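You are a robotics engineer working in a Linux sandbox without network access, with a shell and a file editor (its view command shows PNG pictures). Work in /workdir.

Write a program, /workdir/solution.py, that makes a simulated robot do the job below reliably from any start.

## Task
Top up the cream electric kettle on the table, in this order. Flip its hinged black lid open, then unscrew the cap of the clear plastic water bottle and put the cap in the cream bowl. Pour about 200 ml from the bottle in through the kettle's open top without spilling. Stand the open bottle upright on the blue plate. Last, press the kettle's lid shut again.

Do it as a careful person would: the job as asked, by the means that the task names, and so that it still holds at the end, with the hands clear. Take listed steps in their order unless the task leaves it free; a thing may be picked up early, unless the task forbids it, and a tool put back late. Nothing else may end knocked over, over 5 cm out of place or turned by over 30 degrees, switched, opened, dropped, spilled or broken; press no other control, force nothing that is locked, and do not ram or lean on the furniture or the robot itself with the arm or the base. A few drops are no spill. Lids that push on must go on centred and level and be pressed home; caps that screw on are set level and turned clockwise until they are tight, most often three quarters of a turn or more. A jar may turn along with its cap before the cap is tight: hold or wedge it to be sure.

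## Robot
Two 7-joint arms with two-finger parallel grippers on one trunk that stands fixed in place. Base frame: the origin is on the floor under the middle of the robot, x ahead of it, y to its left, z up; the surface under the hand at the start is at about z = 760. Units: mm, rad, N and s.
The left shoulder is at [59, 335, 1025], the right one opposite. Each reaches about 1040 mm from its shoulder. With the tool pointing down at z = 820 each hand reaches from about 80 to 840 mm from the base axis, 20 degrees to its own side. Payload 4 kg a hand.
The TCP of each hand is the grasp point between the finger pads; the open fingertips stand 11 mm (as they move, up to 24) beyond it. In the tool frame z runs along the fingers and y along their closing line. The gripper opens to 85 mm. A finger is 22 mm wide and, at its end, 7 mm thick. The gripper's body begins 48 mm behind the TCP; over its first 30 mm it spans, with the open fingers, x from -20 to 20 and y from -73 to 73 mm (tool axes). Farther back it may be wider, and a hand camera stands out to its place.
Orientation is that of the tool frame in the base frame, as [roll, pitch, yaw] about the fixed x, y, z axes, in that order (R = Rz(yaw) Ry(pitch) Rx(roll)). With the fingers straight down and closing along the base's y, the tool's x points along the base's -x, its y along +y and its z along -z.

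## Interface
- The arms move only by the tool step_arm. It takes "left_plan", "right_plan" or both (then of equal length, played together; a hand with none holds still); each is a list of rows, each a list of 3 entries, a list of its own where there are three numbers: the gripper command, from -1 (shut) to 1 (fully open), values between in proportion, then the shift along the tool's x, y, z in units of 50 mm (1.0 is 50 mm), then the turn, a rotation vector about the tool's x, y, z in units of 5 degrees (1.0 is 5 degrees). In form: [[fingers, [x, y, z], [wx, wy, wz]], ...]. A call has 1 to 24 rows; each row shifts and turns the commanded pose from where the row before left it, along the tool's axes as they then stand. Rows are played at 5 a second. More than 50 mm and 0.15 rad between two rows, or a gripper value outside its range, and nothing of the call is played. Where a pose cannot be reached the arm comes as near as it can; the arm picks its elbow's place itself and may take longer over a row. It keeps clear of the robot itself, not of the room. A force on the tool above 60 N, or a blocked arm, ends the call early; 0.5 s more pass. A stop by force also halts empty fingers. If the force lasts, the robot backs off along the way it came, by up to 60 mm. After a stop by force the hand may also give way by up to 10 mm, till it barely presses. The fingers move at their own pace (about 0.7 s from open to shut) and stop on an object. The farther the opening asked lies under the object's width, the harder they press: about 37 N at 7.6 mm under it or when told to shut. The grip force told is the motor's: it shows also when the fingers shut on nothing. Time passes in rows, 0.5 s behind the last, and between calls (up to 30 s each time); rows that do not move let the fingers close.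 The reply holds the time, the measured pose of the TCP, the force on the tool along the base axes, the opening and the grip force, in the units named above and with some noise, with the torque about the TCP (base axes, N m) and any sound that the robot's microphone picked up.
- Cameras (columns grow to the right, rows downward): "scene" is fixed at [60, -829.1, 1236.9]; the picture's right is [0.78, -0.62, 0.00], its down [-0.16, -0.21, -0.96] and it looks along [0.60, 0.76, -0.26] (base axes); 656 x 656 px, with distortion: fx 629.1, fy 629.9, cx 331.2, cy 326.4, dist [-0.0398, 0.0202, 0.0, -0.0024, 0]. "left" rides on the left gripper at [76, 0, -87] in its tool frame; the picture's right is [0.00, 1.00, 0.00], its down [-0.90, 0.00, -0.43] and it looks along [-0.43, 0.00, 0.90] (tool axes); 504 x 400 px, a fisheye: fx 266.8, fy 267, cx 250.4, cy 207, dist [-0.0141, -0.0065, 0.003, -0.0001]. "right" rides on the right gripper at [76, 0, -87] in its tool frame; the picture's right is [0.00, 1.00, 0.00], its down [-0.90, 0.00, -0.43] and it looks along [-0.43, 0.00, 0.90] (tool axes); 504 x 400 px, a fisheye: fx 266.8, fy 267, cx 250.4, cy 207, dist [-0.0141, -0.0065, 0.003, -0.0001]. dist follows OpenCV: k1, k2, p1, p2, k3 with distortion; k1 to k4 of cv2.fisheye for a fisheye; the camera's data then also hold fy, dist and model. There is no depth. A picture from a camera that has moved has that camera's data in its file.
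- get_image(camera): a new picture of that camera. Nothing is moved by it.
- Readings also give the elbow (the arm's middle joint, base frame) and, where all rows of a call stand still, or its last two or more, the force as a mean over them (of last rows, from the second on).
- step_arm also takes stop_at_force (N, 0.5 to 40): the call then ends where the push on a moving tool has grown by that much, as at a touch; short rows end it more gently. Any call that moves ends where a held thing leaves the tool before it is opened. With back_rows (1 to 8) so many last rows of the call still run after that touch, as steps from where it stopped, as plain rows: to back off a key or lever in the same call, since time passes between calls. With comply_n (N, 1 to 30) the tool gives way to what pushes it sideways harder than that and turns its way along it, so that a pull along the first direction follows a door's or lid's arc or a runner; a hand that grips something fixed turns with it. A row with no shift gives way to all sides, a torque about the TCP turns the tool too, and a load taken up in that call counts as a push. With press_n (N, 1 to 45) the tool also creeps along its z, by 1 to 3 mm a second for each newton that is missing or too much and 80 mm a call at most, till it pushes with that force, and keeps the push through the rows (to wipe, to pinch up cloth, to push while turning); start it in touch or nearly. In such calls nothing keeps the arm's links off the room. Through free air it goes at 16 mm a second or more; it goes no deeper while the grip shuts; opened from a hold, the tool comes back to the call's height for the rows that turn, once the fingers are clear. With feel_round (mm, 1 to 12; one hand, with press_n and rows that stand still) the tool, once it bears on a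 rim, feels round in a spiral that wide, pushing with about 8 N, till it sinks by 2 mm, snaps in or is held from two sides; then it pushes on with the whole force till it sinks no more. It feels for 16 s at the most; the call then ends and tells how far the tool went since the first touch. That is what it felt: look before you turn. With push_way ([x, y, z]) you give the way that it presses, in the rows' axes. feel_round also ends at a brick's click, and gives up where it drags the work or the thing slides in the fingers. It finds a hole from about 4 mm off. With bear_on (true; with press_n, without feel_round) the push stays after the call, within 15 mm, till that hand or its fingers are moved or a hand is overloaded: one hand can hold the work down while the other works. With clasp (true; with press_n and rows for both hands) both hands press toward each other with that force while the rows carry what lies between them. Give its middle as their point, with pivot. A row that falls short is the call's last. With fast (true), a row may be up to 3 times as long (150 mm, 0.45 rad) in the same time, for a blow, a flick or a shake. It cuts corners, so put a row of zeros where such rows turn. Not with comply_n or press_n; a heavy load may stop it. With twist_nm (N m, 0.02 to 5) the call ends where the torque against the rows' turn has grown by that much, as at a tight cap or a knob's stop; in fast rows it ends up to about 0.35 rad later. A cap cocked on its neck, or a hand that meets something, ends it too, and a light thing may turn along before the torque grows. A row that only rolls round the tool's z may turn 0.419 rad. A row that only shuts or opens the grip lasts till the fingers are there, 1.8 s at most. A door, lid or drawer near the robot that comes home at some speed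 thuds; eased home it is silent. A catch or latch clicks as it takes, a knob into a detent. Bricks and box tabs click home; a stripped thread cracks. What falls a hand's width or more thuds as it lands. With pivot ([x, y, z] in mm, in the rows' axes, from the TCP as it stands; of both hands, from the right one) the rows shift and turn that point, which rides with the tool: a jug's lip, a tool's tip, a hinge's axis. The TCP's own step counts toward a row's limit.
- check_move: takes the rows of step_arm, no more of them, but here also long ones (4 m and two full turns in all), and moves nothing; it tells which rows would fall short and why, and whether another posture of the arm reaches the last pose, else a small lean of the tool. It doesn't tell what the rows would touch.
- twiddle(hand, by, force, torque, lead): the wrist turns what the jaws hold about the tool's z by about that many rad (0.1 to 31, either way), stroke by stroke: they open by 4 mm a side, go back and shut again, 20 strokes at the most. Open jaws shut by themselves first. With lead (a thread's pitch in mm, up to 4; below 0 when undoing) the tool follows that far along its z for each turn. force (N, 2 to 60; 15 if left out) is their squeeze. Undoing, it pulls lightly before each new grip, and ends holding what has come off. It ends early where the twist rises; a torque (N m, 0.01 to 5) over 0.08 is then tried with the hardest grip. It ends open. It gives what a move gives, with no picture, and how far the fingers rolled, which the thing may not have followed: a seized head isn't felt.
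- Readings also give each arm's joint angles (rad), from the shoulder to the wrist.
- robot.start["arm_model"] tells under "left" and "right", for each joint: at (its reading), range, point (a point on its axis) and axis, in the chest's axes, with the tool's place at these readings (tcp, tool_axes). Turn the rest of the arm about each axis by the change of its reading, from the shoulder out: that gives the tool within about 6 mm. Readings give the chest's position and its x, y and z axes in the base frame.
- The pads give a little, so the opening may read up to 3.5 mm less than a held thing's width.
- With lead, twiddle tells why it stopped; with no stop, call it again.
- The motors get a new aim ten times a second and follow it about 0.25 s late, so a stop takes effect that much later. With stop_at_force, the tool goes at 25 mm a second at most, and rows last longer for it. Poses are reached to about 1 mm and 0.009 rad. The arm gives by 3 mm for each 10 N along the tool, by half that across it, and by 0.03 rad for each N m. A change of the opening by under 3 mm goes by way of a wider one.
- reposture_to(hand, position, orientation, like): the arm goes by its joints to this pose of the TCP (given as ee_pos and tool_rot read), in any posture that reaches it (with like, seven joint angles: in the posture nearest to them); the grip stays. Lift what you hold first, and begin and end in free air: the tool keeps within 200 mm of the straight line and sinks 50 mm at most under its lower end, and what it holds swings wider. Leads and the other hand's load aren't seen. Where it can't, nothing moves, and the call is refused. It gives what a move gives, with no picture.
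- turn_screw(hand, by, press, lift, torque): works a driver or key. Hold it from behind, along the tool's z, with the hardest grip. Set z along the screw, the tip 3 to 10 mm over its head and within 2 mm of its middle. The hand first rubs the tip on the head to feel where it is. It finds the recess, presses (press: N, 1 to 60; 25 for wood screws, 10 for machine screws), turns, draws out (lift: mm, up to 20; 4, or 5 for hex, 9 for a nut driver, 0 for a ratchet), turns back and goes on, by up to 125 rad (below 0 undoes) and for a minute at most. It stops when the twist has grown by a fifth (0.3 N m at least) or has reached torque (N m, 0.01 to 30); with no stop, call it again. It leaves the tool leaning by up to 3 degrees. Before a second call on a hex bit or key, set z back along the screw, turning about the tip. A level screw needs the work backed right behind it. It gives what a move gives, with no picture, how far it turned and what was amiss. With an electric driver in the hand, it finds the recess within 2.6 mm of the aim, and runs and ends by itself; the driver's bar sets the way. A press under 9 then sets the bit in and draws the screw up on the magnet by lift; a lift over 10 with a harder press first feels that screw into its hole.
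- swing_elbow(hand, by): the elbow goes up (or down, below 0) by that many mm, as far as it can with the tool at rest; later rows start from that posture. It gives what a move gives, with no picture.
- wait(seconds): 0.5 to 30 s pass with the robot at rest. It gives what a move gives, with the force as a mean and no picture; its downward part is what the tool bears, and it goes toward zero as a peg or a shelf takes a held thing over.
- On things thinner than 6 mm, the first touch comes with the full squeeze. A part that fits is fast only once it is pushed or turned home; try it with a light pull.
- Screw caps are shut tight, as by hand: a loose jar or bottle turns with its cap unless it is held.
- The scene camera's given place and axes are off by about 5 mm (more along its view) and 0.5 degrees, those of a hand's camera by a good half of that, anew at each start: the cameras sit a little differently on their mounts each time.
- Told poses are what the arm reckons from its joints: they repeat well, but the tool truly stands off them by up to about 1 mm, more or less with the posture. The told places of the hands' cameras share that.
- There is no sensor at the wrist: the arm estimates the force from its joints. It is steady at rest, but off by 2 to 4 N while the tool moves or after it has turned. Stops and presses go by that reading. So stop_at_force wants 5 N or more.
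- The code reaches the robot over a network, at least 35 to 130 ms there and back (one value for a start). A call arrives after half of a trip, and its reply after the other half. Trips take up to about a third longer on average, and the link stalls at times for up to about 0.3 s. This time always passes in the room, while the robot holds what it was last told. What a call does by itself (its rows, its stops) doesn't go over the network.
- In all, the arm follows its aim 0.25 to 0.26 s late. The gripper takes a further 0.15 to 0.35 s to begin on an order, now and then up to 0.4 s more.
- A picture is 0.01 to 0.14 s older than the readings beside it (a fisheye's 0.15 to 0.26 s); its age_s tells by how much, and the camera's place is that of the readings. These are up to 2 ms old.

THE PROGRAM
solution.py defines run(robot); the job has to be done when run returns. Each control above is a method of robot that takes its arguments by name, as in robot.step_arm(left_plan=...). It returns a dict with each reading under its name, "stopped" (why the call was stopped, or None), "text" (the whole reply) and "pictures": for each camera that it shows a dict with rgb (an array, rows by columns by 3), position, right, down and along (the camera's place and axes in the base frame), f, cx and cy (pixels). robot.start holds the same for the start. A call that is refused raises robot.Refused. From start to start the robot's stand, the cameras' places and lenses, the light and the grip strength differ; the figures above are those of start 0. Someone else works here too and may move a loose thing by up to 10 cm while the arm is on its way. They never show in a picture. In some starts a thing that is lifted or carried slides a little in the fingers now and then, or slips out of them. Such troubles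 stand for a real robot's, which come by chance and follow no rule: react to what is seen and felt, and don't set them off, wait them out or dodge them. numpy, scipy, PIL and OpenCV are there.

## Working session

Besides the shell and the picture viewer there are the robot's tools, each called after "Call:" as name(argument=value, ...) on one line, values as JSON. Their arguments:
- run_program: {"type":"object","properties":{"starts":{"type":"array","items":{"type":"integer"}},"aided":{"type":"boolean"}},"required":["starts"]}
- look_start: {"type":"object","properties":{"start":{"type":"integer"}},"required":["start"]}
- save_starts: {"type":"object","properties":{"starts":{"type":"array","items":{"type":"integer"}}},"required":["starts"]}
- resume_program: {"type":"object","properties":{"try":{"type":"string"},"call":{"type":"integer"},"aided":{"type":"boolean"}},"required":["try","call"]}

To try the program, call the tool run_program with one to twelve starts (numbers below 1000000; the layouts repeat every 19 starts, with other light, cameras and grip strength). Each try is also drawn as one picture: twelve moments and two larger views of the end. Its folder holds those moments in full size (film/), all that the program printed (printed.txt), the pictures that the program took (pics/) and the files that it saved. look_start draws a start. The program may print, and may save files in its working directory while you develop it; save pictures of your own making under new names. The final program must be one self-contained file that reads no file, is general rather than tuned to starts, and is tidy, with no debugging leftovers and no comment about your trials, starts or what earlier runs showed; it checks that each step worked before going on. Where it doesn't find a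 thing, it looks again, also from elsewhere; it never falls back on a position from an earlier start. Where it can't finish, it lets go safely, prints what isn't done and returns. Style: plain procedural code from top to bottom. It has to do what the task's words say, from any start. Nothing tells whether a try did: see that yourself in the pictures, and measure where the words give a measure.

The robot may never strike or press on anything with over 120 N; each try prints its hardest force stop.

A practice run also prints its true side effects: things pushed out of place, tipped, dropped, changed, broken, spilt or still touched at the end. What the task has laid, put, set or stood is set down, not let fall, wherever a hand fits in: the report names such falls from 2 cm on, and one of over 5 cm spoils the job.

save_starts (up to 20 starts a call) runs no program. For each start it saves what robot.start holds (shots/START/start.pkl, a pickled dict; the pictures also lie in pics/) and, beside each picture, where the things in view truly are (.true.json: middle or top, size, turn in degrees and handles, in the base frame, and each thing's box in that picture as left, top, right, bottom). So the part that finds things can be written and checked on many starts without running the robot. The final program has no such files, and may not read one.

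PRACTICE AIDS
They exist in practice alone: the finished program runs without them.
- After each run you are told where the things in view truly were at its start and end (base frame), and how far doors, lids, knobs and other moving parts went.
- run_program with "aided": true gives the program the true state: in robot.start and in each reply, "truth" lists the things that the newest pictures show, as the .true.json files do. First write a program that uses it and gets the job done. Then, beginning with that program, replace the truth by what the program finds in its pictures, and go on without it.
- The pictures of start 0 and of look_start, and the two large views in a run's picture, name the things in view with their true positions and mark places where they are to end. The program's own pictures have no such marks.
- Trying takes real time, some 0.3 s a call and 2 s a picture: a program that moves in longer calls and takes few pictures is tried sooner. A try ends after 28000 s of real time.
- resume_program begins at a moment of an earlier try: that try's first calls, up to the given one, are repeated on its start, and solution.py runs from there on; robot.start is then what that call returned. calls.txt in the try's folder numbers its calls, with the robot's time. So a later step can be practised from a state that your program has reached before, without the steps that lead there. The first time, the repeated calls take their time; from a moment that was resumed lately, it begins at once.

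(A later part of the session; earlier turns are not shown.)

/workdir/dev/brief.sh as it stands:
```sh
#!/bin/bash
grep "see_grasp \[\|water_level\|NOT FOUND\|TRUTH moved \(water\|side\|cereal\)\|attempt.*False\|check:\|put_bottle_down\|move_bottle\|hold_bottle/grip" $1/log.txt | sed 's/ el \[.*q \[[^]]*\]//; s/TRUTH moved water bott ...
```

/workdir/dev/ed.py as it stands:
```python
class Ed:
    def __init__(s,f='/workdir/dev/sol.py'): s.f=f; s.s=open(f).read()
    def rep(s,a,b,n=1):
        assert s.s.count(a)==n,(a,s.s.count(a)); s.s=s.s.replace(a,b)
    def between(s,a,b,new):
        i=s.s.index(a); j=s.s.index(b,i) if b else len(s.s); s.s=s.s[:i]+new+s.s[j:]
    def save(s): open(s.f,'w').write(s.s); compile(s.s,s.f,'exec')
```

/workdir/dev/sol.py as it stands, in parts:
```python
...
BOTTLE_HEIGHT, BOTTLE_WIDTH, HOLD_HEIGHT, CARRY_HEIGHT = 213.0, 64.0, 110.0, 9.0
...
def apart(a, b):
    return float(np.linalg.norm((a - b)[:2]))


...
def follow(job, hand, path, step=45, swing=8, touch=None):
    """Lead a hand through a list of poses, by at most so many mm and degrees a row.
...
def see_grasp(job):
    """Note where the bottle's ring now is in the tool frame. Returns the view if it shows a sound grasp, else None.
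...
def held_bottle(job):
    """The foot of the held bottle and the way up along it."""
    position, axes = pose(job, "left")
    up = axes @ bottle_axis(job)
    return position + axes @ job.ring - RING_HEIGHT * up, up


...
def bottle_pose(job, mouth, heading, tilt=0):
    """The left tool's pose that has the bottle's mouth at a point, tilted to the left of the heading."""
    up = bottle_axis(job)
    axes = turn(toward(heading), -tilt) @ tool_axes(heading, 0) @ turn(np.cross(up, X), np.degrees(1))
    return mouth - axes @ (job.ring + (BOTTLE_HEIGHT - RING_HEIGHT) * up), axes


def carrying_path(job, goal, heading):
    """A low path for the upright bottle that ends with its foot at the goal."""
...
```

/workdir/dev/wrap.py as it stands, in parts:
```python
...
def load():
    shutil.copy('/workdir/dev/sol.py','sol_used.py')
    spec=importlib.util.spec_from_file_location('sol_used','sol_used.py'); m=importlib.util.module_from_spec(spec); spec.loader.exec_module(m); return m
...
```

```bash
cd /workdir; f(){ sed 's/ el \[.*q \[[^]]*\]//; s/TRUTH moved water bottle.*->/  B/; s/now None//' | cut -c1-200; }; awk '/pour\/come_to_kettle/{p=1} p' runs/024_start2/log.txt | grep -v "pic v\|fit_kettle" | f | head -130
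```

```text
76 t=138.3 pour/come_to_kettle L 14 p [618.   28.9 882.2] F [ 1.3 -2.5  3. ] gap 64.8  
        B [615.0, 27.0, 868.0] yaw 124.0 tilt 5 
       find_ring [615.4  35.5 961. ]
       see_grasp [78.8 -5.7 -2.4]
       find_ring [615.3  35.5 961.3]
       see_grasp [79.2 -5.7 -2.4]
81 t=141.7 hold_bottle/lower_bottle/lower L 1 p [620.2  19.9 881.1] F [-3.4 -2.2  2.8] gap 64.8  
82 t=142.9 hold_bottle/lower_bottle/lower L 6 p [619.5  19.4 880.3] F [ 0.9 -0.5  0.3] gap 64.0 stopped in row 3 (left hand): the force on the tool changed by as much as was asked; the c 
83 t=144.1 leave_bottle/release/set_fingers L 1 p [620.4  19.9 880.5] F [2.  1.4 2.9] gap 85.0  
84 t=147.2 pour/hold_bottle/leave_bottle L 13 p [539.3  21.1 955.4] F [ 0.3  0.7 -0.6] gap 85.0  
85 t=152.2 hold_bottle/draw_back/to_lookout R 22 p [ 430.1 -349.5 1200.8] F [ 1.1  0.8 -3.3] gap 42.0  
86 t=153.0 draw_back/release/set_fingers L 1 p [539.4  21.2 955.4] F [ 2.  -0.5  0.6] gap 85.0  
87 t=155.9 draw_back/to_lookout/bend_wrist L 11 p [ 649.1   -3.9 1140.4] F [0.4 0.4 0.8] gap 85.0  
88 t=161.6 draw_back/to_lookout/bend_wrist L 0 p [ 474.6   95.1 1140.1] F [-0.2  0.5 -0.8] gap 85.0  
89 t=167.1 hold_bottle/draw_back/to_lookout L 24 p [ 525.2  198.1 1186.8] F [-0.2  3.6 -0.8] gap 85.0  
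90 t=169.1 hold_bottle/draw_back/to_lookout L 7 p [ 539.8  230.6 1199.8] F [ 1.   1.9 -1.5] gap 85.0  
        B [615.0, 23.0, 866.0] yaw 124.0 tilt 0 
       spot kettle [615.4 182.8  89.7] 82.0
       spot bowl [ 490.9 -251.5  760. ] 
       spot plate [ 709.3 -281.9  760. ] 
       spot bottle NOT FOUND 
95 t=174.1 pour/hold_bottle/set_fingers L 1 p [ 539.9  230.5 1199.7] F [ 0.8  1.9 -1.7] gap 85.0  
96 t=179.5 close_in/bottle_way/bend_wrist L 24 p [ 487.9  121.9 1151.7] F [ 2.5  2.  -2.2] gap 85.0  
97 t=181.5 close_in/bottle_way/bend_wrist L 7 p [ 474.4   94.5 1140.8] F [ 1.3  1.5 -1.2] gap 85.0  
98 t=186.9 close_in/bottle_way/bend_wrist L 0 p [ 647.6   -5.4 1139.5] F [-0.2  0.8  0.6] gap 85.0  
100 t=192.7 pour/hold_bottle/close_in L 24 p [ 528.5  -10.1 1131.5] F [3.  0.9 0.4] gap 85.0  
101 t=194.4 pour/hold_bottle/close_in L 6 p [ 512.7  -10.1 1039. ] F [1.5 3.2 1.5] gap 85.0  
       spot bottle [612.9  22.4 760. ] 
104 t=200.1 pour/hold_bottle/close_in L 10 p [535.8   0.6 944.9] F [ 0.4 -1.9  0.8] gap 85.0  
       spot bottle [613.3  22.7 760. ] 
107 t=204.4 pour/hold_bottle/close_in L 7 p [557.6   7.  884.5] F [-0.4 -1.1  1.4] gap 85.0  
       spot bottle [614.5  22.8 760. ] 
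110 t=208.0 pour/hold_bottle/close_in L 9 p [580.9  12.5 870.1] F [ 0.1  0.2 -1.6] gap 85.0  
       spot bottle [616.6  23.5 760. ] 
113 t=211.2 pour/hold_bottle/close_in L 4 p [616.8  23.5 869.4] F [ 0.1  0.1 -0.3] gap 85.0  
114 t=213.4 hold_bottle/grip/set_fingers L 1 p [616.7  23.9 869.6] F [ 0.2 -2.7  0.7] gap 61.9  
115 t=218.4 pour/watch_kettle/to_watch R 22 p [ 541.5  -87.4 1151.7] F [-1.1  3.2 -5.5] gap 42.0  
       spot kettle [620.3 180.3  89. ] 82.0
118   check: left hand would fall short: row 11, 12, 13 (row 11: joint 6, 7 at its end (1 is at the shoulder); short by 10.0 mm and 0.087 rad; another po
120 t=222.1 pour/come_to_kettle L 8 p [643.9  31.7 878.5] F [ 0.5 -0.1 -3.8] gap 61.9  
        B [642.0, 32.0, 876.0] yaw 118.0 tilt 0 
       find_ring [642.5  31.9 969.3]
       see_grasp [90.6 -0.1 -1.5]
       water_level 138.5
       spot kettle [620.3 180.1  89. ] 82.0
       find_ring [642.6  32.  969.3]
       see_grasp [90.6 -0.1 -1.4]
127 t=226.4 pour_down_to/lower_bottle/lower L 1 p [644.1  32.2 879.2] F [-1.2 -0.8 -5.2] gap 61.9  
128 t=228.2 pour_down_to/lower_bottle/lower L 9 p [644.7  32.7 869.5] F [ 0.9  1.2 -0.8] gap 61.9 stopped in row 6 (left hand): the force on the tool changed by as much as was asked; the c 
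129 t=229.6 pour/pour_down_to/set_fingers L 1 p [644.7  32.6 869.5] F [-0.2  1.   1.9] gap 85.0  
130 t=230.9 pour/pour_down_to/shift L 4 p [645.5  32.5 929.8] F [ 0.7  0.6 -1.7] gap 85.0  
131 t=233.2 pour/pour_down_to/set_fingers L 1 p [645.4  32.6 930.4] F [0.9 0.9 2.5] gap 43.8  
132 t=236.4 pour/pour_down_to/tip L 14 p [ 643.2   42.1 1009.9] F [-0.3 -1.5 -1.4] gap 0.0 stopped in row 14 (left hand): the held thing left the tool; the commanded pose is now the 
       attempt pour False
133 t=241.4 draw_back/to_lookout R 22 p [ 429.7 -349.9 1199.8] F [ 0.5  0.5 -2.3] gap 42.0  
134 t=242.9 draw_back/release/set_fingers L 1 p [ 643.2   42.  1009.9] F [-0.3  0.2  0.2] gap 85.0  
135 t=246.3 draw_back/to_lookout/bend_wrist L 14 p [ 647.6   -5.  1139.3] F [-1.  -0.9 -0.8] gap 85.0  
136 t=255.2 draw_back/to_lookout/bend_wrist L 0 p [ 474.6   95.5 1139.6] F [-0.1 -0.3 -2.9] gap 85.0  
137 t=260.5 draw_back/to_lookout L 24 p [ 525.2  198.2 1186.7] F [ 0.9  1.3 -2.7] gap 85.0  
138 t=262.5 draw_back/to_lookout L 7 p [ 539.8  230.2 1199.2] F [ 0.7  2.7 -4.1] gap 85.0  
       attempt draw_back True
        B [662.0, -34.0, 866.0] yaw 105.0 tilt 0 
       spot kettle [615.8 182.9  89.8] 82.0
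       spot bowl [ 490.5 -252.1  760. ] 
       spot plate [ 709.1 -282.2  760. ] 
       spot bottle NOT FOUND 
143 t=267.8 pour/hold_bottle/set_fingers L 1 p [ 539.6  230.2 1199.5] F [-0.3  2.9 -3.1] gap 85.0  
144 t=273.1 close_in/bottle_way/bend_wrist L 24 p [ 487.5  121.3 1152.2] F [-1.1  2.3 -3. ] gap 85.0  
145 t=275.1 close_in/bottle_way/bend_wrist L 7 p [ 474.2   95.5 1139.7] F [-0.4  0.6 -1.6] gap 85.0  
146 t=280.5 close_in/bottle_way/bend_wrist L 0 p [ 648.1   -5.3 1139.9] F [ 0.1  0.  -2.7] gap 85.0  
148 t=287.1 pour/hold_bottle/close_in L 24 p [ 557.   -16.5 1131.1] F [ 0.4  1.5 -4. ] gap 85.0  
149 t=289.6 pour/hold_bottle/close_in L 6 p [ 548.1  -18.6 1040.3] F [1.8 1.5 1.8] gap 85.0  
       spot bottle [660.3 -33.4 760. ] 
152 t=291.6 pour/hold_bottle/close_in L 1 p [ 547.5  -19.7 1041.1] F [1.3 2.5 1.7] gap 85.0  
       spot bottle [660.3 -33.4 760. ] 
156 t=298.4 pour/hold_bottle/close_in L 24 p [ 556.7    5.7 1128.8] F [-0.7  1.3 -1.3] gap 85.0  
157 t=301.4 pour/hold_bottle/close_in L 5 p [ 558.3    5.9 1040.6] F [-0.4 -0.4 -0.4] gap 85.0  
       spot bottle [661.3 -33.1 760. ] 
160 t=307.2 pour/hold_bottle/close_in L 11 p [586.5  -3.6 945.1] F [ 2.1 -0.4  1.5] gap 85.0  
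       spot bottle [660.7 -33.  760. ] 
163 t=311.5 pour/hold_bottle/close_in L 7 p [606.5 -11.6 884.6] F [-1.9  1.1 -0.4] gap 85.0  
       spot bottle [662.  -33.6 760. ] 
166 t=315.1 pour/hold_bottle/close_in L 9 p [629.5 -20.9 869.6] F [ 0.3 -0.1 -1.6] gap 85.0  
       spot bottle [663. -34. 760.] 
169 t=318.3 pour/hold_bottle/close_in L 4 p [662.9 -33.5 869.5] F [0.4 0.1 1.3] gap 85.0  
170 t=320.1 hold_bottle/grip/set_fingers L 1 p [662.8 -33.8 870.3] F [-0.3  2.3  0.7] gap 62.6  
171 t=325.1 pour/watch_kettle/to_watch R 22 p [ 542.4  -86.9 1150.2] F [-1.3  4.  -4.2] gap 42.0  
       spot kettle [620.4 180.   89. ] 82.0
174   check: left hand would fall short: row 11, 12, 13 (row 11: joint 6, 7 at its end (1 is at the shoulder); short by 11.0 mm and 0.105 rad; another po
175   check: left hand would fall short: row 11, 12, 13 (row 11: joint 6, 7 at its end (1 is at the shoulder); short by 20.0 mm and 0.175 rad; another po
176   check: left hand would fall short: row 12, 13 (row 12: joint 5, 6, 7 at its end (1 is at the shoulder); short by 3.0 mm and 0.157 rad; another post
177   check: left hand would fall short: row 11, 12, 13 (row 11: joint 6, 7 at its end (1 is at the shoulder); short by 17.0 mm and 0.157 rad; another po
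178   check: left hand would fall short: row 11, 12, 13 (row 11: joint 5, 7 at its end (1 is at the shoulder); short by 38.0 mm and 0.349 rad; another po
179   check: left hand would fall short: row 11, 12, 13 (row 11: joint 6, 7 at its end (1 is at the shoulder); short by 11.0 mm and 0.105 rad; another po
180   check: left hand would fall short: row 11, 12, 13 (row 11: joint 6, 7 at its end (1 is at the shoulder); short by 4.0 mm and 0.035 rad; another pos
       attempt pour False
181 t=332.6 draw_back/to_lookout R 22 p [ 430.  -349.5 1199.3] F [ 0.1 -1.  -1.9] gap 42.0  
       attempt draw_back True
182 t=338.3 pour/watch_kettle/to_watch R 22 p [ 543.5  -90.3 1150. ] F [-1.   4.2 -4.2] gap 42.0  
       spot kettle [620.4 180.2  89. ] 82.0
185   check: left hand would fall short: row 11, 12, 13 (row 11: joint 6, 7 at its end (1 is at the shoulder); short by 11.0 mm and 0.105 rad; another po
186   check: left hand would fall short: row 11, 12, 13 (row 11: joint 6, 7 at its end (1 is at the shoulder); short by 20.0 mm and 0.175 rad; another po
187   check: left hand would fall short: row 12, 13 (row 12: joint 5, 6, 7 at its end (1 is at the shoulder); short by 3.0 mm and 0.157 rad; another post
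188   check: left hand would fall short: row 11, 12, 13 (row 11: joint 6, 7 at its end (1 is at the shoulder); short by 17.0 mm and 0.157 rad; another po
189   check: left hand would fall short: row 11, 12, 13 (row 11: joint 5, 7 at its end (1 is at the shoulder); short by 38.0 mm and 0.349 rad; another po
190   check: left hand would fall short: row 11, 12, 13 (row 11: joint 6, 7 at its end (1 is at the shoulder); short by 11.0 mm and 0.105 rad; another po
191   check: left hand would fall short: row 11, 12, 13 (row 11: joint 6, 7 at its end (1 is at the shoulder); short by 4.0 mm and 0.035 rad; another pos
       attempt pour False
192 t=345.1 draw_back/to_lookout R 22 p [ 428.5 -350.3 1199.5] F [ 0.8  0.7 -2.8] gap 42.0  
       attempt draw_back True
       attempt put_cap_down True
       attempt draw_back True
193 t=346.5 leave_bottle/release/set_fingers L 1 p [662.7 -33.8 870.2] F [0.4 0.2 0.9] gap 85.0  
194 t=349.9 put_bottle_down/leave_bottle L 14 p [587.9  -4.6 944.1] F [ 0.4 -0.4 -0.8] gap 85.0  
       attempt put_bottle_down True
195 t=350.6 draw_back/release/set_fingers L 1 p [587.8  -4.9 945.2] F [ 0.1  0.3 -0.5] gap 85.0  
196 t=354.0 draw_back/to_lookout/bend_wrist L 9 p [ 648.5   -4.5 1139.7] F [0.6 0.5 0.1] gap 85.0  
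197 t=362.6 draw_back/to_lookout/bend_wrist L 0 p [ 475.2   95.6 1140.5] F [ 0.   0.9 -1.9] gap 85.0  
198 t=367.9 draw_back/to_lookout L 24 p [ 525.2  197.7 1186.4] F [ 1.2  1.9 -1. ] gap 85.0  
199 t=369.9 draw_back/to_lookout L 7 p [ 539.7  230.  1199.6] F [-0.1  3.8 -1.9] gap 85.0  
       attempt draw_back True
```

```bash
cd /workdir; f(){ sed 's/ el \[.*q \[[^]]*\]//; s/TRUTH moved water bottle.*->/  B/; s/now None//' | cut -c1-200; }; awk '/stand_bottle/{p=1} p' runs/024_start11/log.txt | grep -v "pic v\|fit_kettle" | f | head -70; echo ======; awk '/pour\/come_to_kettle/{p=1} p' runs/024_start108/log.txt | grep -v "pic v\|fit_kettle" | f | head -60
```

```text
102 t=180.2 stand_bottle/to_lookout R 22 p [ 430.4 -349.7 1200.3] F [-0.4  0.5 -0.5] gap 42.0  
       spot plate [ 707.5 -281.9  760. ] 
       find_ring [616.5  30.6 967.5]
       see_grasp [89.8 -1.4 -0.1]
108 t=185.6 stand_bottle/carry_over L 11 p [ 662.3 -127.   896.6] F [-0.7 -0.7 -2.6] gap 62.9  
        B [661.0, -126.0, 894.0] yaw 103.0 tilt 0 
       find_ring [ 661.7 -125.6  987.1]
       see_grasp [89.7 -1.5 -0.6]
STAGED 14
111 t=190.1 stand_bottle/carry_over L 14 p [ 709.9 -281.6  903.2] F [-3.2  7.6 12.9] gap 63.6  
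       attempt stand_bottle False
       attempt draw_back True
        B [701.0, -266.0, 871.0] yaw 75.0 tilt 8 
      TRUTH moved side plate [710.0, -280.0, 770.0] -> [709.0, -381.0, 787.0] yaw 73.0 tilt 19 
       spot plate [ 730.  -394.8  760. ] 
       find_ring [ 694.6 -276.7  963. ]
       see_grasp [ 59.9   7.7 -14.2]
117 t=194.4 stand_bottle/carry_over L 6 p [ 721.5 -333.1  905.5] F [ 0.4  1.4 -5.4] gap 63.6  
       attempt stand_bottle False
       attempt draw_back True
        B [709.0, -317.0, 878.0] yaw 67.0 tilt 9 
      TRUTH moved side plate [709.0, -381.0, 787.0] -> [721.0, -433.0, 770.0] yaw 88.0 tilt 0 
       spot plate [ 718.9 -434.5  760. ] 
       find_ring [ 718.2 -327.5  970.1]
       see_grasp [ 59.9   8.2 -14. ]
123 t=198.4 stand_bottle/carry_over L 4 p [ 713.1 -376.6  916.5] F [-1.   0.6 -2.1] gap 64.1  
        B [702.0, -358.0, 886.0] yaw 60.0 tilt 10 
       find_ring [ 710.9 -371.   978. ]
       see_grasp [ 59.9   7.8 -13.7]
126 t=201.7 stand_bottle/carry_over L 8 p [ 703.4 -421.5  905.2] F [-1.7  1.2 -3.3] gap 64.1  
        B [695.0, -402.0, 875.0] yaw 53.0 tilt 10 
       spot plate [ 717.9 -437.   760. ] 
       find_ring [ 701.5 -415.7  966.7]
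       see_grasp [ 59.8   8.1 -13.5]
131 t=205.0 stand_bottle/lower_bottle/lower L 1 p [ 704.8 -423.8  905.1] F [ 0.4  0.5 -1.6] gap 64.1  
132 t=206.8 stand_bottle/lower_bottle/lower L 6 p [ 705.5 -426.5  905.5] F [-0.5  0.4 -1.7] gap 64.1  
       attempt stand_bottle False
       attempt draw_back True
       attempt put_cap_down True
       attempt draw_back True
133 t=207.9 leave_bottle/release/set_fingers L 1 p [ 706.9 -425.9  918.9] F [-0.3  2.4  2.6] gap 85.2  
134 t=212.3 put_bottle_down/leave_bottle L 13 p [ 677.1 -351.7  983.7] F [-0.3 -0.2  0.4] gap 85.2  
       attempt put_bottle_down False
135 t=213.0 draw_back/release/set_fingers L 1 p [ 677.  -351.7  984.4] F [-0.4 -0.4  0. ] gap 85.2  
136 t=217.2 draw_back/to_lookout/bend_wrist L 14 p [ 648.5   -5.7 1141.8] F [ 1.2 -2.3  1.4] gap 85.2  
137 t=222.8 draw_back/to_lookout/bend_wrist L 0 p [ 475.1   95.6 1139.8] F [-0.7 -2.5  2.8] gap 85.2  
138 t=228.2 draw_back/to_lookout L 24 p [ 524.4  198.9 1185.1] F [ 0.6 -2.8  3.1] gap 85.2  
139 t=230.1 draw_back/to_lookout L 7 p [ 539.6  229.  1200.9] F [-0.8 -0.5  1.8] gap 85.2  
       attempt draw_back True
======
77 t=144.1 pour/come_to_kettle L 14 p [617.9  29.  878.4] F [ 0.  -0.4 -4.1] gap 62.8  
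        B [615.0, 29.0, 875.0] yaw 127.0 tilt 0 
       find_ring [617.   28.8 968.8]
       see_grasp [90.1  0.3 -1. ]
       water_level 138.5
       spot kettle [619.8 179.3  89.3] 82.0
82 t=149.7 pour/pour_down_to/tip L 13 p [618.9  45.2 980.8] F [ 1.8  0.2 -5.3] gap 62.8  
        B [616.0, 42.0, 979.0] yaw 140.0 tilt 52 
       find_ring [ 621.   116.2 1036.6]
       see_grasp [90.4  0.3  0.8]
       spot kettle [620.  179.7  89.3] 82.0
87 t=153.8 pour/pour_down_to/tip L 6 p [618.   50.2 987.5] F [ 1.1 -0.2 -5.1] gap 62.8  
88 t=156.0 pour/pour_down_to/tip L 8 p [617.2  52.2 989.2] F [ 1.5  0.  -5.3] gap 62.8  
        B [614.0, 48.0, 987.0] yaw 153.0 tilt 68 
       find_ring [ 618.5  135.5 1022.7]
       see_grasp [90.1 -0.1  0.8]
92 t=162.4 pour_down_to/tip_back/tip L 4 p [617.8  48.6 987.4] F [ 1.4 -0.2 -4.6] gap 62.8  
        B [615.0, 45.0, 985.0] yaw 143.0 tilt 55 
       find_ring [ 620.6  122.7 1038.5]
       see_grasp [90.3  0.3  1.4]
95 t=168.7 pour_down_to/tip_back/tip L 14 p [616.5  29.9 878.3] F [ 0.5 -0.3 -5.4] gap 62.8  
96 t=169.9 pour/watch_kettle/to_watch R 3 p [ 544.4  -89.8 1149.6] F [-1.5 -2.7  0.8] gap 42.0  
        B [614.0, 30.0, 875.0] yaw 127.0 tilt 0 
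       spot kettle [619.7 179.   89.2] 82.0
100 t=173.4 pour/come_to_kettle L 8 p [617.   29.7 878.4] F [ 1.   1.  -5.2] gap 62.8  
       find_ring [614.4  29.2 968.6]
       see_grasp [90.3  0.5 -1.4]
       water_level 138.0
       attempt pour True
103 t=179.6 stand_bottle/to_lookout R 22 p [ 429.2 -350.2 1198.7] F [-0.4  0.1 -0.5] gap 42.0  
       spot plate [ 707.8 -281.7  760. ] 
       find_ring [614.6  29.2 968.6]
       see_grasp [90.3  0.4 -1.2]
109 t=184.8 stand_bottle/carry_over L 10 p [ 664.5 -125.9  896.8] F [ 0.1 -0.2 -4.8] gap 62.8  
        B [661.0, -125.0, 894.0] yaw 103.0 tilt 1 
       find_ring [ 664.1 -125.3  986.8]
       see_grasp [89.7  0.1 -1.2]
112 t=189.3 stand_bottle/carry_over L 14 p [ 707.7 -282.5  886. ] F [ 0.   0.4 -5. ] gap 62.8  
        B [705.0, -280.0, 882.0] yaw 79.0 tilt 1 
       spot plate [ 707.4 -282.   760. ] 
       find_ring [ 707.5 -281.8  975.8]
       see_grasp [90.1 -0.2 -1.3]
117 t=192.7 stand_bottle/lower_bottle/lower L 1 p [ 708.1 -283.2  886.2] F [ 0.4  1.1 -4.3] gap 62.8  
118 t=194.6 stand_bottle/lower_bottle/lower L 9 p [ 708.4 -282.7  876.5] F [ 0.5 -0.1 -0.4] gap 62.8 stopped in row 7 (left hand): the force on the tool changed by as much as was asked; the c 
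119 t=195.7 leave_bottle/release/set_fingers L 1 p [ 707.8 -282.2  876.6] F [-0.7  0.3  1.7] gap 85.2  
120 t=199.1 stand_bottle/leave_bottle L 13 p [ 654.9 -222.6  951.9] F [-1.5  0.4 -0.5] gap 85.2  
        B [705.0, -280.0, 873.0] yaw 79.0 tilt 0 
       spot bottle [ 703.5 -277.9  767. ] 
       attempt stand_bottle True
123 t=201.7 shut_lid/swing_lid/set_fingers L 1 p [ 655.  -222.7  952.1] F [-2.3  0.6 -1.1] gap 45.1  
124 t=204.6 close_in/knob_way/bend_wrist L 11 p [ 648.3   -5.3 1140.1] F [-1.5 -0.1 -0.5] gap 45.1  
125 t=210.0 close_in/knob_way/bend_wrist L 0 p [ 475.    95.1 1140.2] F [-0.5  1.1 -1.3] gap 45.1  
126 t=215.4 shut_lid/swing_lid/close_in L 24 p [ 587.6  295.6 1132.7] F [-0.8  1.7 -2.7] gap 45.1  
127 t=217.8 shut_lid/swing_lid/close_in L 9 p [ 622.1  357.7 1049.8] F [-1.2  4.  -4.4] gap 45.1  
       spot kettle [620.1 179.9  89.3] 82.0
130 t=221.8 shut_lid/swing_lid/close_in L 6 p [ 621.4  302.4 1042.8] F [-0.3  1.9 -1.2] gap 45.1  
       spot kettle [620.2 179.9  89.5] 82.0
133 t=225.0 shut_lid/swing_lid/close_in L 4 p [ 621.6  266.8 1038.4] F [-1.1  0.8 -0.6] gap 45.1  
134 t=226.2 swing_lid/grip/set_fingers L 1 p [ 621.1  266.7 1038.7] F [-4.3  0.6  2. ] gap 23.6  
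135 t=231.6 shut_lid/swing_lid L 24 p [620.6 168.3 997. ] F [-4.1 -0.2  1. ] gap 23.6  
```

```bash
cd /workdir; g(){ grep -E "^[0-9]+ t=.* L " $1 | sed -E 's/ F \[[^]]*\] gap [0-9.]+//' | cut -c1-190; }; echo "--- start2"; g runs/024_start2/log.txt | awk '$1>=28 && $1<=172'| grep -v set_fingers; echo "--- 108";  g runs/024_start108/log.txt | awk '$1>=28 && $1<=120'| grep -v set_fingers; grep "check:" runs/024_start*/log.txt | cut -c1-150 | awk -F: '{print $1}' | uniq -c; python3 - <<'E'
import pickle
s=pickle.load(open('/workdir/runs/024_start2/start.pkl','rb'))
for j in s['arm_model']['left']['joints'] if 'joints' in s['arm_model']['left'] else [s['arm_model']['left']]: print(j)
E
```

```text
--- start2
28 t=51.9 close_in/bottle_way/bend_wrist L 0 p [ 647.8   -5.  1140.4] el [ 182  268 1423] q [ 0.5  0.3 -0.   1.9  0.  -0.4 -0. ]  
30 t=54.1 unscrew_cap/hold_bottle/close_in L 8 p [ 504.1   -2.4 1039.1] el [ 151  280 1433] q [ 0.6  0.2 -0.1  2.3  0.  -0.6  0. ]  
33 t=59.9 unscrew_cap/hold_bottle/close_in L 10 p [527.9 -21.8 944.9] el [ 231  217 1392] q [ 0.6  0.5 -0.   2.3 -0.  -0.7  0. ]  
36 t=64.2 unscrew_cap/hold_bottle/close_in L 7 p [545.1 -34.1 885.2] el [ 301  168 1330] q [ 0.6  0.8 -0.   2.3  0.  -1.   0. ]  
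39 t=67.7 unscrew_cap/hold_bottle/close_in L 9 p [562.5 -49.2 869.4] el [ 382  105 1175] q [ 0.6  1.2 -0.   2.2  0.  -1.8  0. ]  
42 t=70.9 unscrew_cap/hold_bottle/close_in L 4 p [592.3 -71.1 871.2] el [ 380  107 1183] q [ 0.6  1.2 -0.   2.1  0.  -1.7  0. ]  
76 t=138.3 pour/come_to_kettle L 14 p [618.   28.9 882.2] el [ 364   87 1186] q [ 0.7  1.2 -0.2  2.  -0.8 -1.7  0.1]  
81 t=141.7 hold_bottle/lower_bottle/lower L 1 p [620.2  19.9 881.1] el [ 357   83 1192] q [ 0.7  1.2 -0.2  2.  -0.8 -1.7  0.2]  
82 t=142.9 hold_bottle/lower_bottle/lower L 6 p [619.5  19.4 880.3] el [ 356   82 1191] q [ 0.7  1.2 -0.2  2.  -0.8 -1.7  0.2] stopped in row 3 (left hand): the force on the tool changed by 
84 t=147.2 pour/hold_bottle/leave_bottle L 13 p [539.3  21.1 955.4] el [ 272  208 1367] q [ 0.5  0.6 -0.6  2.1 -1.3 -1.1  0.7]  
87 t=155.9 draw_back/to_lookout/bend_wrist L 11 p [ 649.1   -3.9 1140.4] el [ 258  371 1394] q [-0.2  0.5 -1.   1.9 -0.6 -0.6  0.9]  
88 t=161.6 draw_back/to_lookout/bend_wrist L 0 p [ 474.6   95.1 1140.1] el [ 115  311 1442] q [ 0.4  0.1 -0.1  1.5  0.   1.2  0. ]  
89 t=167.1 hold_bottle/draw_back/to_lookout L 24 p [ 525.2  198.1 1186.8] el [ 228  243 1401] q [ 0.5  0.5  0.5  0.8 -0.2  1.9 -2.1]  
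90 t=169.1 hold_bottle/draw_back/to_lookout L 7 p [ 539.8  230.6 1199.8] el [ 177  267 1424] q [ 0.5  0.3  0.6  1.1 -0.3  1.6 -2.6]  
96 t=179.5 close_in/bottle_way/bend_wrist L 24 p [ 487.9  121.9 1151.7] el [ 206  257 1413] q [ 0.5  0.4  0.1  1.  -0.   1.7 -0.3]  
97 t=181.5 close_in/bottle_way/bend_wrist L 7 p [ 474.4   94.5 1140.8] el [ 112  308 1442] q [ 0.5  0.1 -0.   1.5 -0.   1.2  0. ]  
98 t=186.9 close_in/bottle_way/bend_wrist L 0 p [ 647.6   -5.4 1139.5] el [ 182  267 1422] q [ 0.5  0.3  0.   1.9  0.  -0.4 -0. ]  
100 t=192.7 pour/hold_bottle/close_in L 24 p [ 528.5  -10.1 1131.5] el [ 127  173 1409] q [ 1.2  0.4  0.3  1.4  0.6  1.2 -1.4]  
101 t=194.4 pour/hold_bottle/close_in L 6 p [ 512.7  -10.1 1039. ] el [  84   95 1373] q [ 1.5  0.6  0.5  1.8  1.1  0.9 -2.1]  
104 t=200.1 pour/hold_bottle/close_in L 10 p [535.8   0.6 944.9] el [ 115   53 1337] q [ 1.4  0.7  0.5  1.8  1.2  0.8 -2.3]  
107 t=204.4 pour/hold_bottle/close_in L 7 p [557.6   7.  884.5] el [ 118   -6 1272] q [ 1.4  0.9  0.6  1.8  1.3  0.7 -2.6]  
110 t=208.0 pour/hold_bottle/close_in L 9 p [580.9  12.5 870.1] el [  86  -80 1117] q [ 1.5  1.3  0.7  1.8  1.4  0.9 -3. ]  
113 t=211.2 pour/hold_bottle/close_in L 4 p [616.8  23.5 869.4] el [ 114  -79 1107] q [ 1.5  1.4  0.7  1.7  1.5  0.9 -3. ]  
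120 t=222.1 pour/come_to_kettle L 8 p [643.9  31.7 878.5] el [ 28 -68 893] q [ 1.7  1.9  1.5  1.8  1.2  0.  -3.1]  
127 t=226.4 pour_down_to/lower_bottle/lower L 1 p [644.1  32.2 879.2] el [ 29 -69 893] q [ 1.7  1.9  1.5  1.8  1.2  0.  -3.1]  
128 t=228.2 pour_down_to/lower_bottle/lower L 9 p [644.7  32.7 869.5] el [ 29 -66 886] q [ 1.7  1.9  1.5  1.8  0.9  0.  -2.8] stopped in row 6 (left hand): the force on the tool changed by a
130 t=230.9 pour/pour_down_to/shift L 4 p [645.5  32.5 929.8] el [ 32 -78 926] q [ 1.7  1.8  1.5  1.9  0.7 -0.1 -2.5]  
132 t=236.4 pour/pour_down_to/tip L 14 p [ 643.2   42.1 1009.9] el [  35  -90 1013] q [ 1.7  1.6  1.6  1.9  0.2 -0.1 -2.6] stopped in row 14 (left hand): the held thing left the tool; the co
135 t=246.3 draw_back/to_lookout/bend_wrist L 14 p [ 647.6   -5.  1139.3] el [ 137  -43 1205] q [ 1.4  1.1  1.9  2.   0.8 -1.2 -1.7]  
136 t=255.2 draw_back/to_lookout/bend_wrist L 0 p [ 474.6   95.5 1139.6] el [ 111  304 1442] q [ 0.6  0.1  0.1  1.5 -0.   1.2  0. ]  
137 t=260.5 draw_back/to_lookout L 24 p [ 525.2  198.2 1186.7] el [ 227  244 1401] q [ 0.5  0.5  0.5  0.8 -0.2  1.9 -2.1]  
138 t=262.5 draw_back/to_lookout L 7 p [ 539.8  230.2 1199.2] el [ 176  268 1424] q [ 0.5  0.3  0.6  1.1 -0.3  1.6 -2.6]  
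144 t=273.1 close_in/bottle_way/bend_wrist L 24 p [ 487.5  121.3 1152.2] el [ 209  256 1412] q [ 0.5  0.4  0.1  1.  -0.   1.7 -0.3]  
145 t=275.1 close_in/bottle_way/bend_wrist L 7 p [ 474.2   95.5 1139.7] el [ 112  309 1442] q [ 0.5  0.1 -0.   1.5 -0.   1.2  0. ]  
146 t=280.5 close_in/bottle_way/bend_wrist L 0 p [ 648.1   -5.3 1139.9] el [ 180  264 1423] q [ 0.5  0.3  0.   1.9  0.  -0.4 -0. ]  
148 t=287.1 pour/hold_bottle/close_in L 24 p [ 557.   -16.5 1131.1] el [ 158  119 1376] q [ 1.2  0.6  0.4  1.1  0.5  1.3 -1.4]  
149 t=289.6 pour/hold_bottle/close_in L 6 p [ 548.1  -18.6 1040.3] el [ 109   44 1330] q [ 1.4  0.8  0.6  1.5  0.9  1.1 -2. ]  
152 t=291.6 pour/hold_bottle/close_in L 1 p [ 547.5  -19.7 1041.1] el [ 108   44 1329] q [ 1.4  0.8  0.6  1.5  0.9  1.1 -2. ]  
156 t=298.4 pour/hold_bottle/close_in L 24 p [ 556.7    5.7 1128.8] el [ 111  282 1440] q [ 0.8  0.2  0.1  1.8  0.6  0.4 -0.8]  
157 t=301.4 pour/hold_bottle/close_in L 5 p [ 558.3    5.9 1040.6] el [ 151  228 1423] q [ 0.9  0.3  0.2  2.2  2.5  0.5 -2.8]  
160 t=307.2 pour/hold_bottle/close_in L 11 p [586.5  -3.6 945.1] el [ 260  219 1378] q [ 0.5  0.6 -0.2  2.1  2.5  0.7 -2.7]  
163 t=311.5 pour/hold_bottle/close_in L 7 p [606.5 -11.6 884.6] el [ 354  219 1305] q [ 0.4  0.8 -0.4  2.1  2.7  1.  -2.7]  
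166 t=315.1 pour/hold_bottle/close_in L 9 p [629.5 -20.9 869.6] el [ 418  161 1166] q [ 0.5  1.2 -0.3  2.   3.   1.7 -2.9]  
169 t=318.3 pour/hold_bottle/close_in L 4 p [662.9 -33.5 869.5] el [ 421  167 1168] q [ 0.4  1.2 -0.3  1.9  3.   1.6 -2.8]  
--- 108
28 t=51.9 close_in/bottle_way/bend_wrist L 9 p [ 474.1   95.8 1139.9] el [ 123  327 1441] q [ 0.1  0.2 -0.4  1.5  0.1  1.2 -0.1]  
29 t=57.4 close_in/bottle_way/bend_wrist L 0 p [ 647.6   -5.4 1140. ] el [ 182  269 1423] q [ 0.5  0.3 -0.   1.9  0.  -0.4 -0. ]  
31 t=59.8 unscrew_cap/hold_bottle/close_in L 8 p [ 501.9   -1.1 1038.5] el [ 150  279 1433] q [ 0.6  0.2 -0.1  2.3 -0.  -0.6  0. ]  
34 t=65.5 unscrew_cap/hold_bottle/close_in L 10 p [527.3 -21.5 944.8] el [ 229  216 1393] q [ 0.6  0.5 -0.   2.3 -0.  -0.7  0. ]  
37 t=69.9 unscrew_cap/hold_bottle/close_in L 7 p [544.2 -34.3 884.7] el [ 300  166 1329] q [ 0.6  0.8 -0.   2.3  0.  -1.   0. ]  
40 t=73.5 unscrew_cap/hold_bottle/close_in L 9 p [563.8 -49.  870.3] el [ 383  107 1175] q [ 0.6  1.2 -0.   2.2  0.  -1.8  0. ]  
43 t=76.7 unscrew_cap/hold_bottle/close_in L 4 p [592.6 -71.5 870.4] el [ 380  108 1183] q [ 0.6  1.2 -0.   2.1  0.  -1.7  0. ]  
77 t=144.1 pour/come_to_kettle L 14 p [617.9  29.  878.4] el [ 364   86 1183] q [ 0.7  1.2 -0.2  2.  -0.8 -1.7  0.2]  
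82 t=149.7 pour/pour_down_to/tip L 13 p [618.9  45.2 980.8] el [ 377  182 1259] q [ 0.5  1.  -0.5  2.1 -0.7 -1.8 -0.5]  
87 t=153.8 pour/pour_down_to/tip L 6 p [618.   50.2 987.5] el [ 382  195 1259] q [ 0.4  1.  -0.6  2.1 -0.7 -1.8 -0.6]  
88 t=156.0 pour/pour_down_to/tip L 8 p [617.2  52.2 989.2] el [ 386  197 1256] q [ 0.4  1.  -0.6  2.1 -0.7 -1.8 -0.7]  
92 t=162.4 pour_down_to/tip_back/tip L 4 p [617.8  48.6 987.4] el [ 374  186 1265] q [ 0.4  1.  -0.6  2.1 -0.7 -1.8 -0.5]  
95 t=168.7 pour_down_to/tip_back/tip L 14 p [616.5  29.9 878.3] el [ 364   84 1182] q [ 0.7  1.2 -0.2  2.  -0.8 -1.7  0.1]  
100 t=173.4 pour/come_to_kettle L 8 p [617.   29.7 878.4] el [ 364   84 1180] q [ 0.7  1.2 -0.2  2.  -0.8 -1.7  0.1]  
109 t=184.8 stand_bottle/carry_over L 10 p [ 664.5 -125.9  896.8] el [ 365   97 1199] q [ 0.7  1.1 -0.2  1.8 -0.3 -1.4  0.2]  
112 t=189.3 stand_bottle/carry_over L 14 p [ 707.7 -282.5  886. ] el [ 391   99 1142] q [ 0.6  1.3 -0.2  1.2  0.2 -0.9  0. ]  
117 t=192.7 stand_bottle/lower_bottle/lower L 1 p [ 708.1 -283.2  886.2] el [ 391   98 1142] q [ 0.6  1.3 -0.2  1.2  0.2 -0.9  0. ]  
118 t=194.6 stand_bottle/lower_bottle/lower L 9 p [ 708.4 -282.7  876.5] el [ 393   97 1132] q [ 0.6  1.3 -0.2  1.2  0.2 -0.9  0. ] stopped in row 7 (left hand): the force on the tool change
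120 t=199.1 stand_bottle/leave_bottle L 13 p [ 654.9 -222.6  951.9] el [ 323  164 1308] q [ 0.6  0.8 -0.2  1.5  0.2 -0.2 -0. ]  
      6 runs/024_start1/log.txt
     15 runs/024_start2/log.txt
      2 runs/024_start3/log.txt
      6 runs/024_start4/log.txt
      6 runs/024_start7/log.txt
      1 runs/024_start9/log.txt
{'at': [-0.5503, 0.08325, 0.30281, 1.38893, -0.02496, 1.67203, -2.29232], 'range': [[-3.05433, 3.05433], [-2.19911, 2.19911], [-3.05433, 3.05433], [0.03491, 2.53073], [-3.05433, 3.05433], [-2.04204, 2.04204], [-3.05433, 3.05433]], 'point': [[60.0, 330.0, -128.4], [57.2, 334.6, 0.0], [68.8, 349.2, 209.7], [88.5, 354.1, 419.1], [230.2, 505.6, 440.3], [299.9, 584.6, 451.1], [300.1, 584.6, 283.7]], 'axis': [[0.0, 0.0, -1.0], [-0.5229, 0.8524, 0.0], [0.0708, 0.0434, 0.9965], [-0.7524, 0.6582, 0.0248], [0.6569, 0.747, 0.1022], [-0.751, 0.6604, -0.0001], [0.0008, 0.0007, -1.0]], 'slides': [False, False, False, False, False, False, False], 'tcp': [300.3, 584.7, 141.6], 'tool_axes': [[-1.0, -0.0002, -0.0008], [-0.0002, 1.0, 0.0007], [0.0008, 0.0007, -1.0]]}
```

```bash
cd /workdir/dev; cat > /tmp/e.py <<'E'
import sys; sys.path.insert(0,'/workdir/dev')
from ed import Ed
e=Ed()
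e.rep('''    hanging = [[heading, 90], [last_heading, 90]] if abs(last_heading - heading) > 45 else []
''','''    from_side = hand == "left" and job.wrist_up
    hanging = [[heading, 90], [last_heading, 90]] if abs(last_heading - heading) > 45 and not from_side else []
''')
e.rep("0.5 * abs(heading - straight)","0.7 * abs(heading - straight)")
e.rep('''def carrying_path(job, goal, heading):
    """A low path for the upright bottle that ends with its foot at the goal."""
''','''def carrying_path(job, goal, heading, short=0):
    """A low path for the upright bottle that ends with its foot at the goal, or so many mm short of it."""
''')
e.rep('''    for share in np.linspace(0, 1, 7):
        mouth''','''    for share in np.linspace(0, 1 - short / max(apart(foot, goal), 1), 7):
        mouth''')
e.rep('''    return path + [bottle_pose(job, goal + BOTTLE_HEIGHT * Z, heading)]
''','''    return path if short else path + [bottle_pose(job, goal + BOTTLE_HEIGHT * Z, heading)]
''')
e.rep('''    """Carry the upright bottle to just over a place, with a look at the grasp before each half of the way."""
''','''    """Carry the upright bottle to just over a place, the last part in short stages with a look at the grasp."""
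''')
e.rep('''            for count in (4, None):
                see_grasp(job)
                follow(job, "left", carrying_path(job, over, heading)[:count], 20, 4)
''','''            for short in (140, 100, 60, 0):
                if short == 0 or apart(held_bottle(job)[0], goal) > short + 15:
                    see_grasp(job)
                    follow(job, "left", carrying_path(job, over, heading, short), 20, 4)
''')
e.save()
E
python3 /tmp/e.py; awk 'length>120' sol.py; grep -h SCENARIO ../runs/020_start*/printed.txt
cat > ../solution.py <<'E'
import sys; sys.path.insert(0,'/workdir/dev')
import scen
S={1:('high_grip',82,55),2:('high_grip',78,55),3:('high_grip',40,55),
   4:('loosen','come_to_kettle',1,5,2,67),5:('loosen','come_to_kettle',1,5,2,67),6:('loosen','come_to_kettle',1,5,2,67),
   7:('loosen','carry_over',2,2,2,67),8:('loosen','carry_over',2,0,2,67),9:('loosen','carry_over',3,1,2,67),10:('loosen','carry_over',4,1,2,67),11:('loosen','carry_over',1,5,2,67),
   12:('move_bottle',(30,90))}
def run(robot): scen.run(robot,S)
E
```

```text
SCENARIO ('put_cap', (497, -214))
SCENARIO ('move_bottle', (-100, 0))
SCENARIO ('move_bottle', (-45, 85))
SCENARIO ('move_bowl', (30, 90))
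SCENARIO ('move_bottle', (-80, 60))
SCENARIO ('move_bottle', (0, 100))
SCENARIO ('move_bottle', (-60, 20))
SCENARIO ('drop_cap', (20, -60))
SCENARIO ('move_plate', (0, -40))
SCENARIO ('move_kettle', (-70, -70))
SCENARIO ('move_kettle', (95, -20), 'unscrew_cap')
SCENARIO ('drop_cap', (-60, -30))
```

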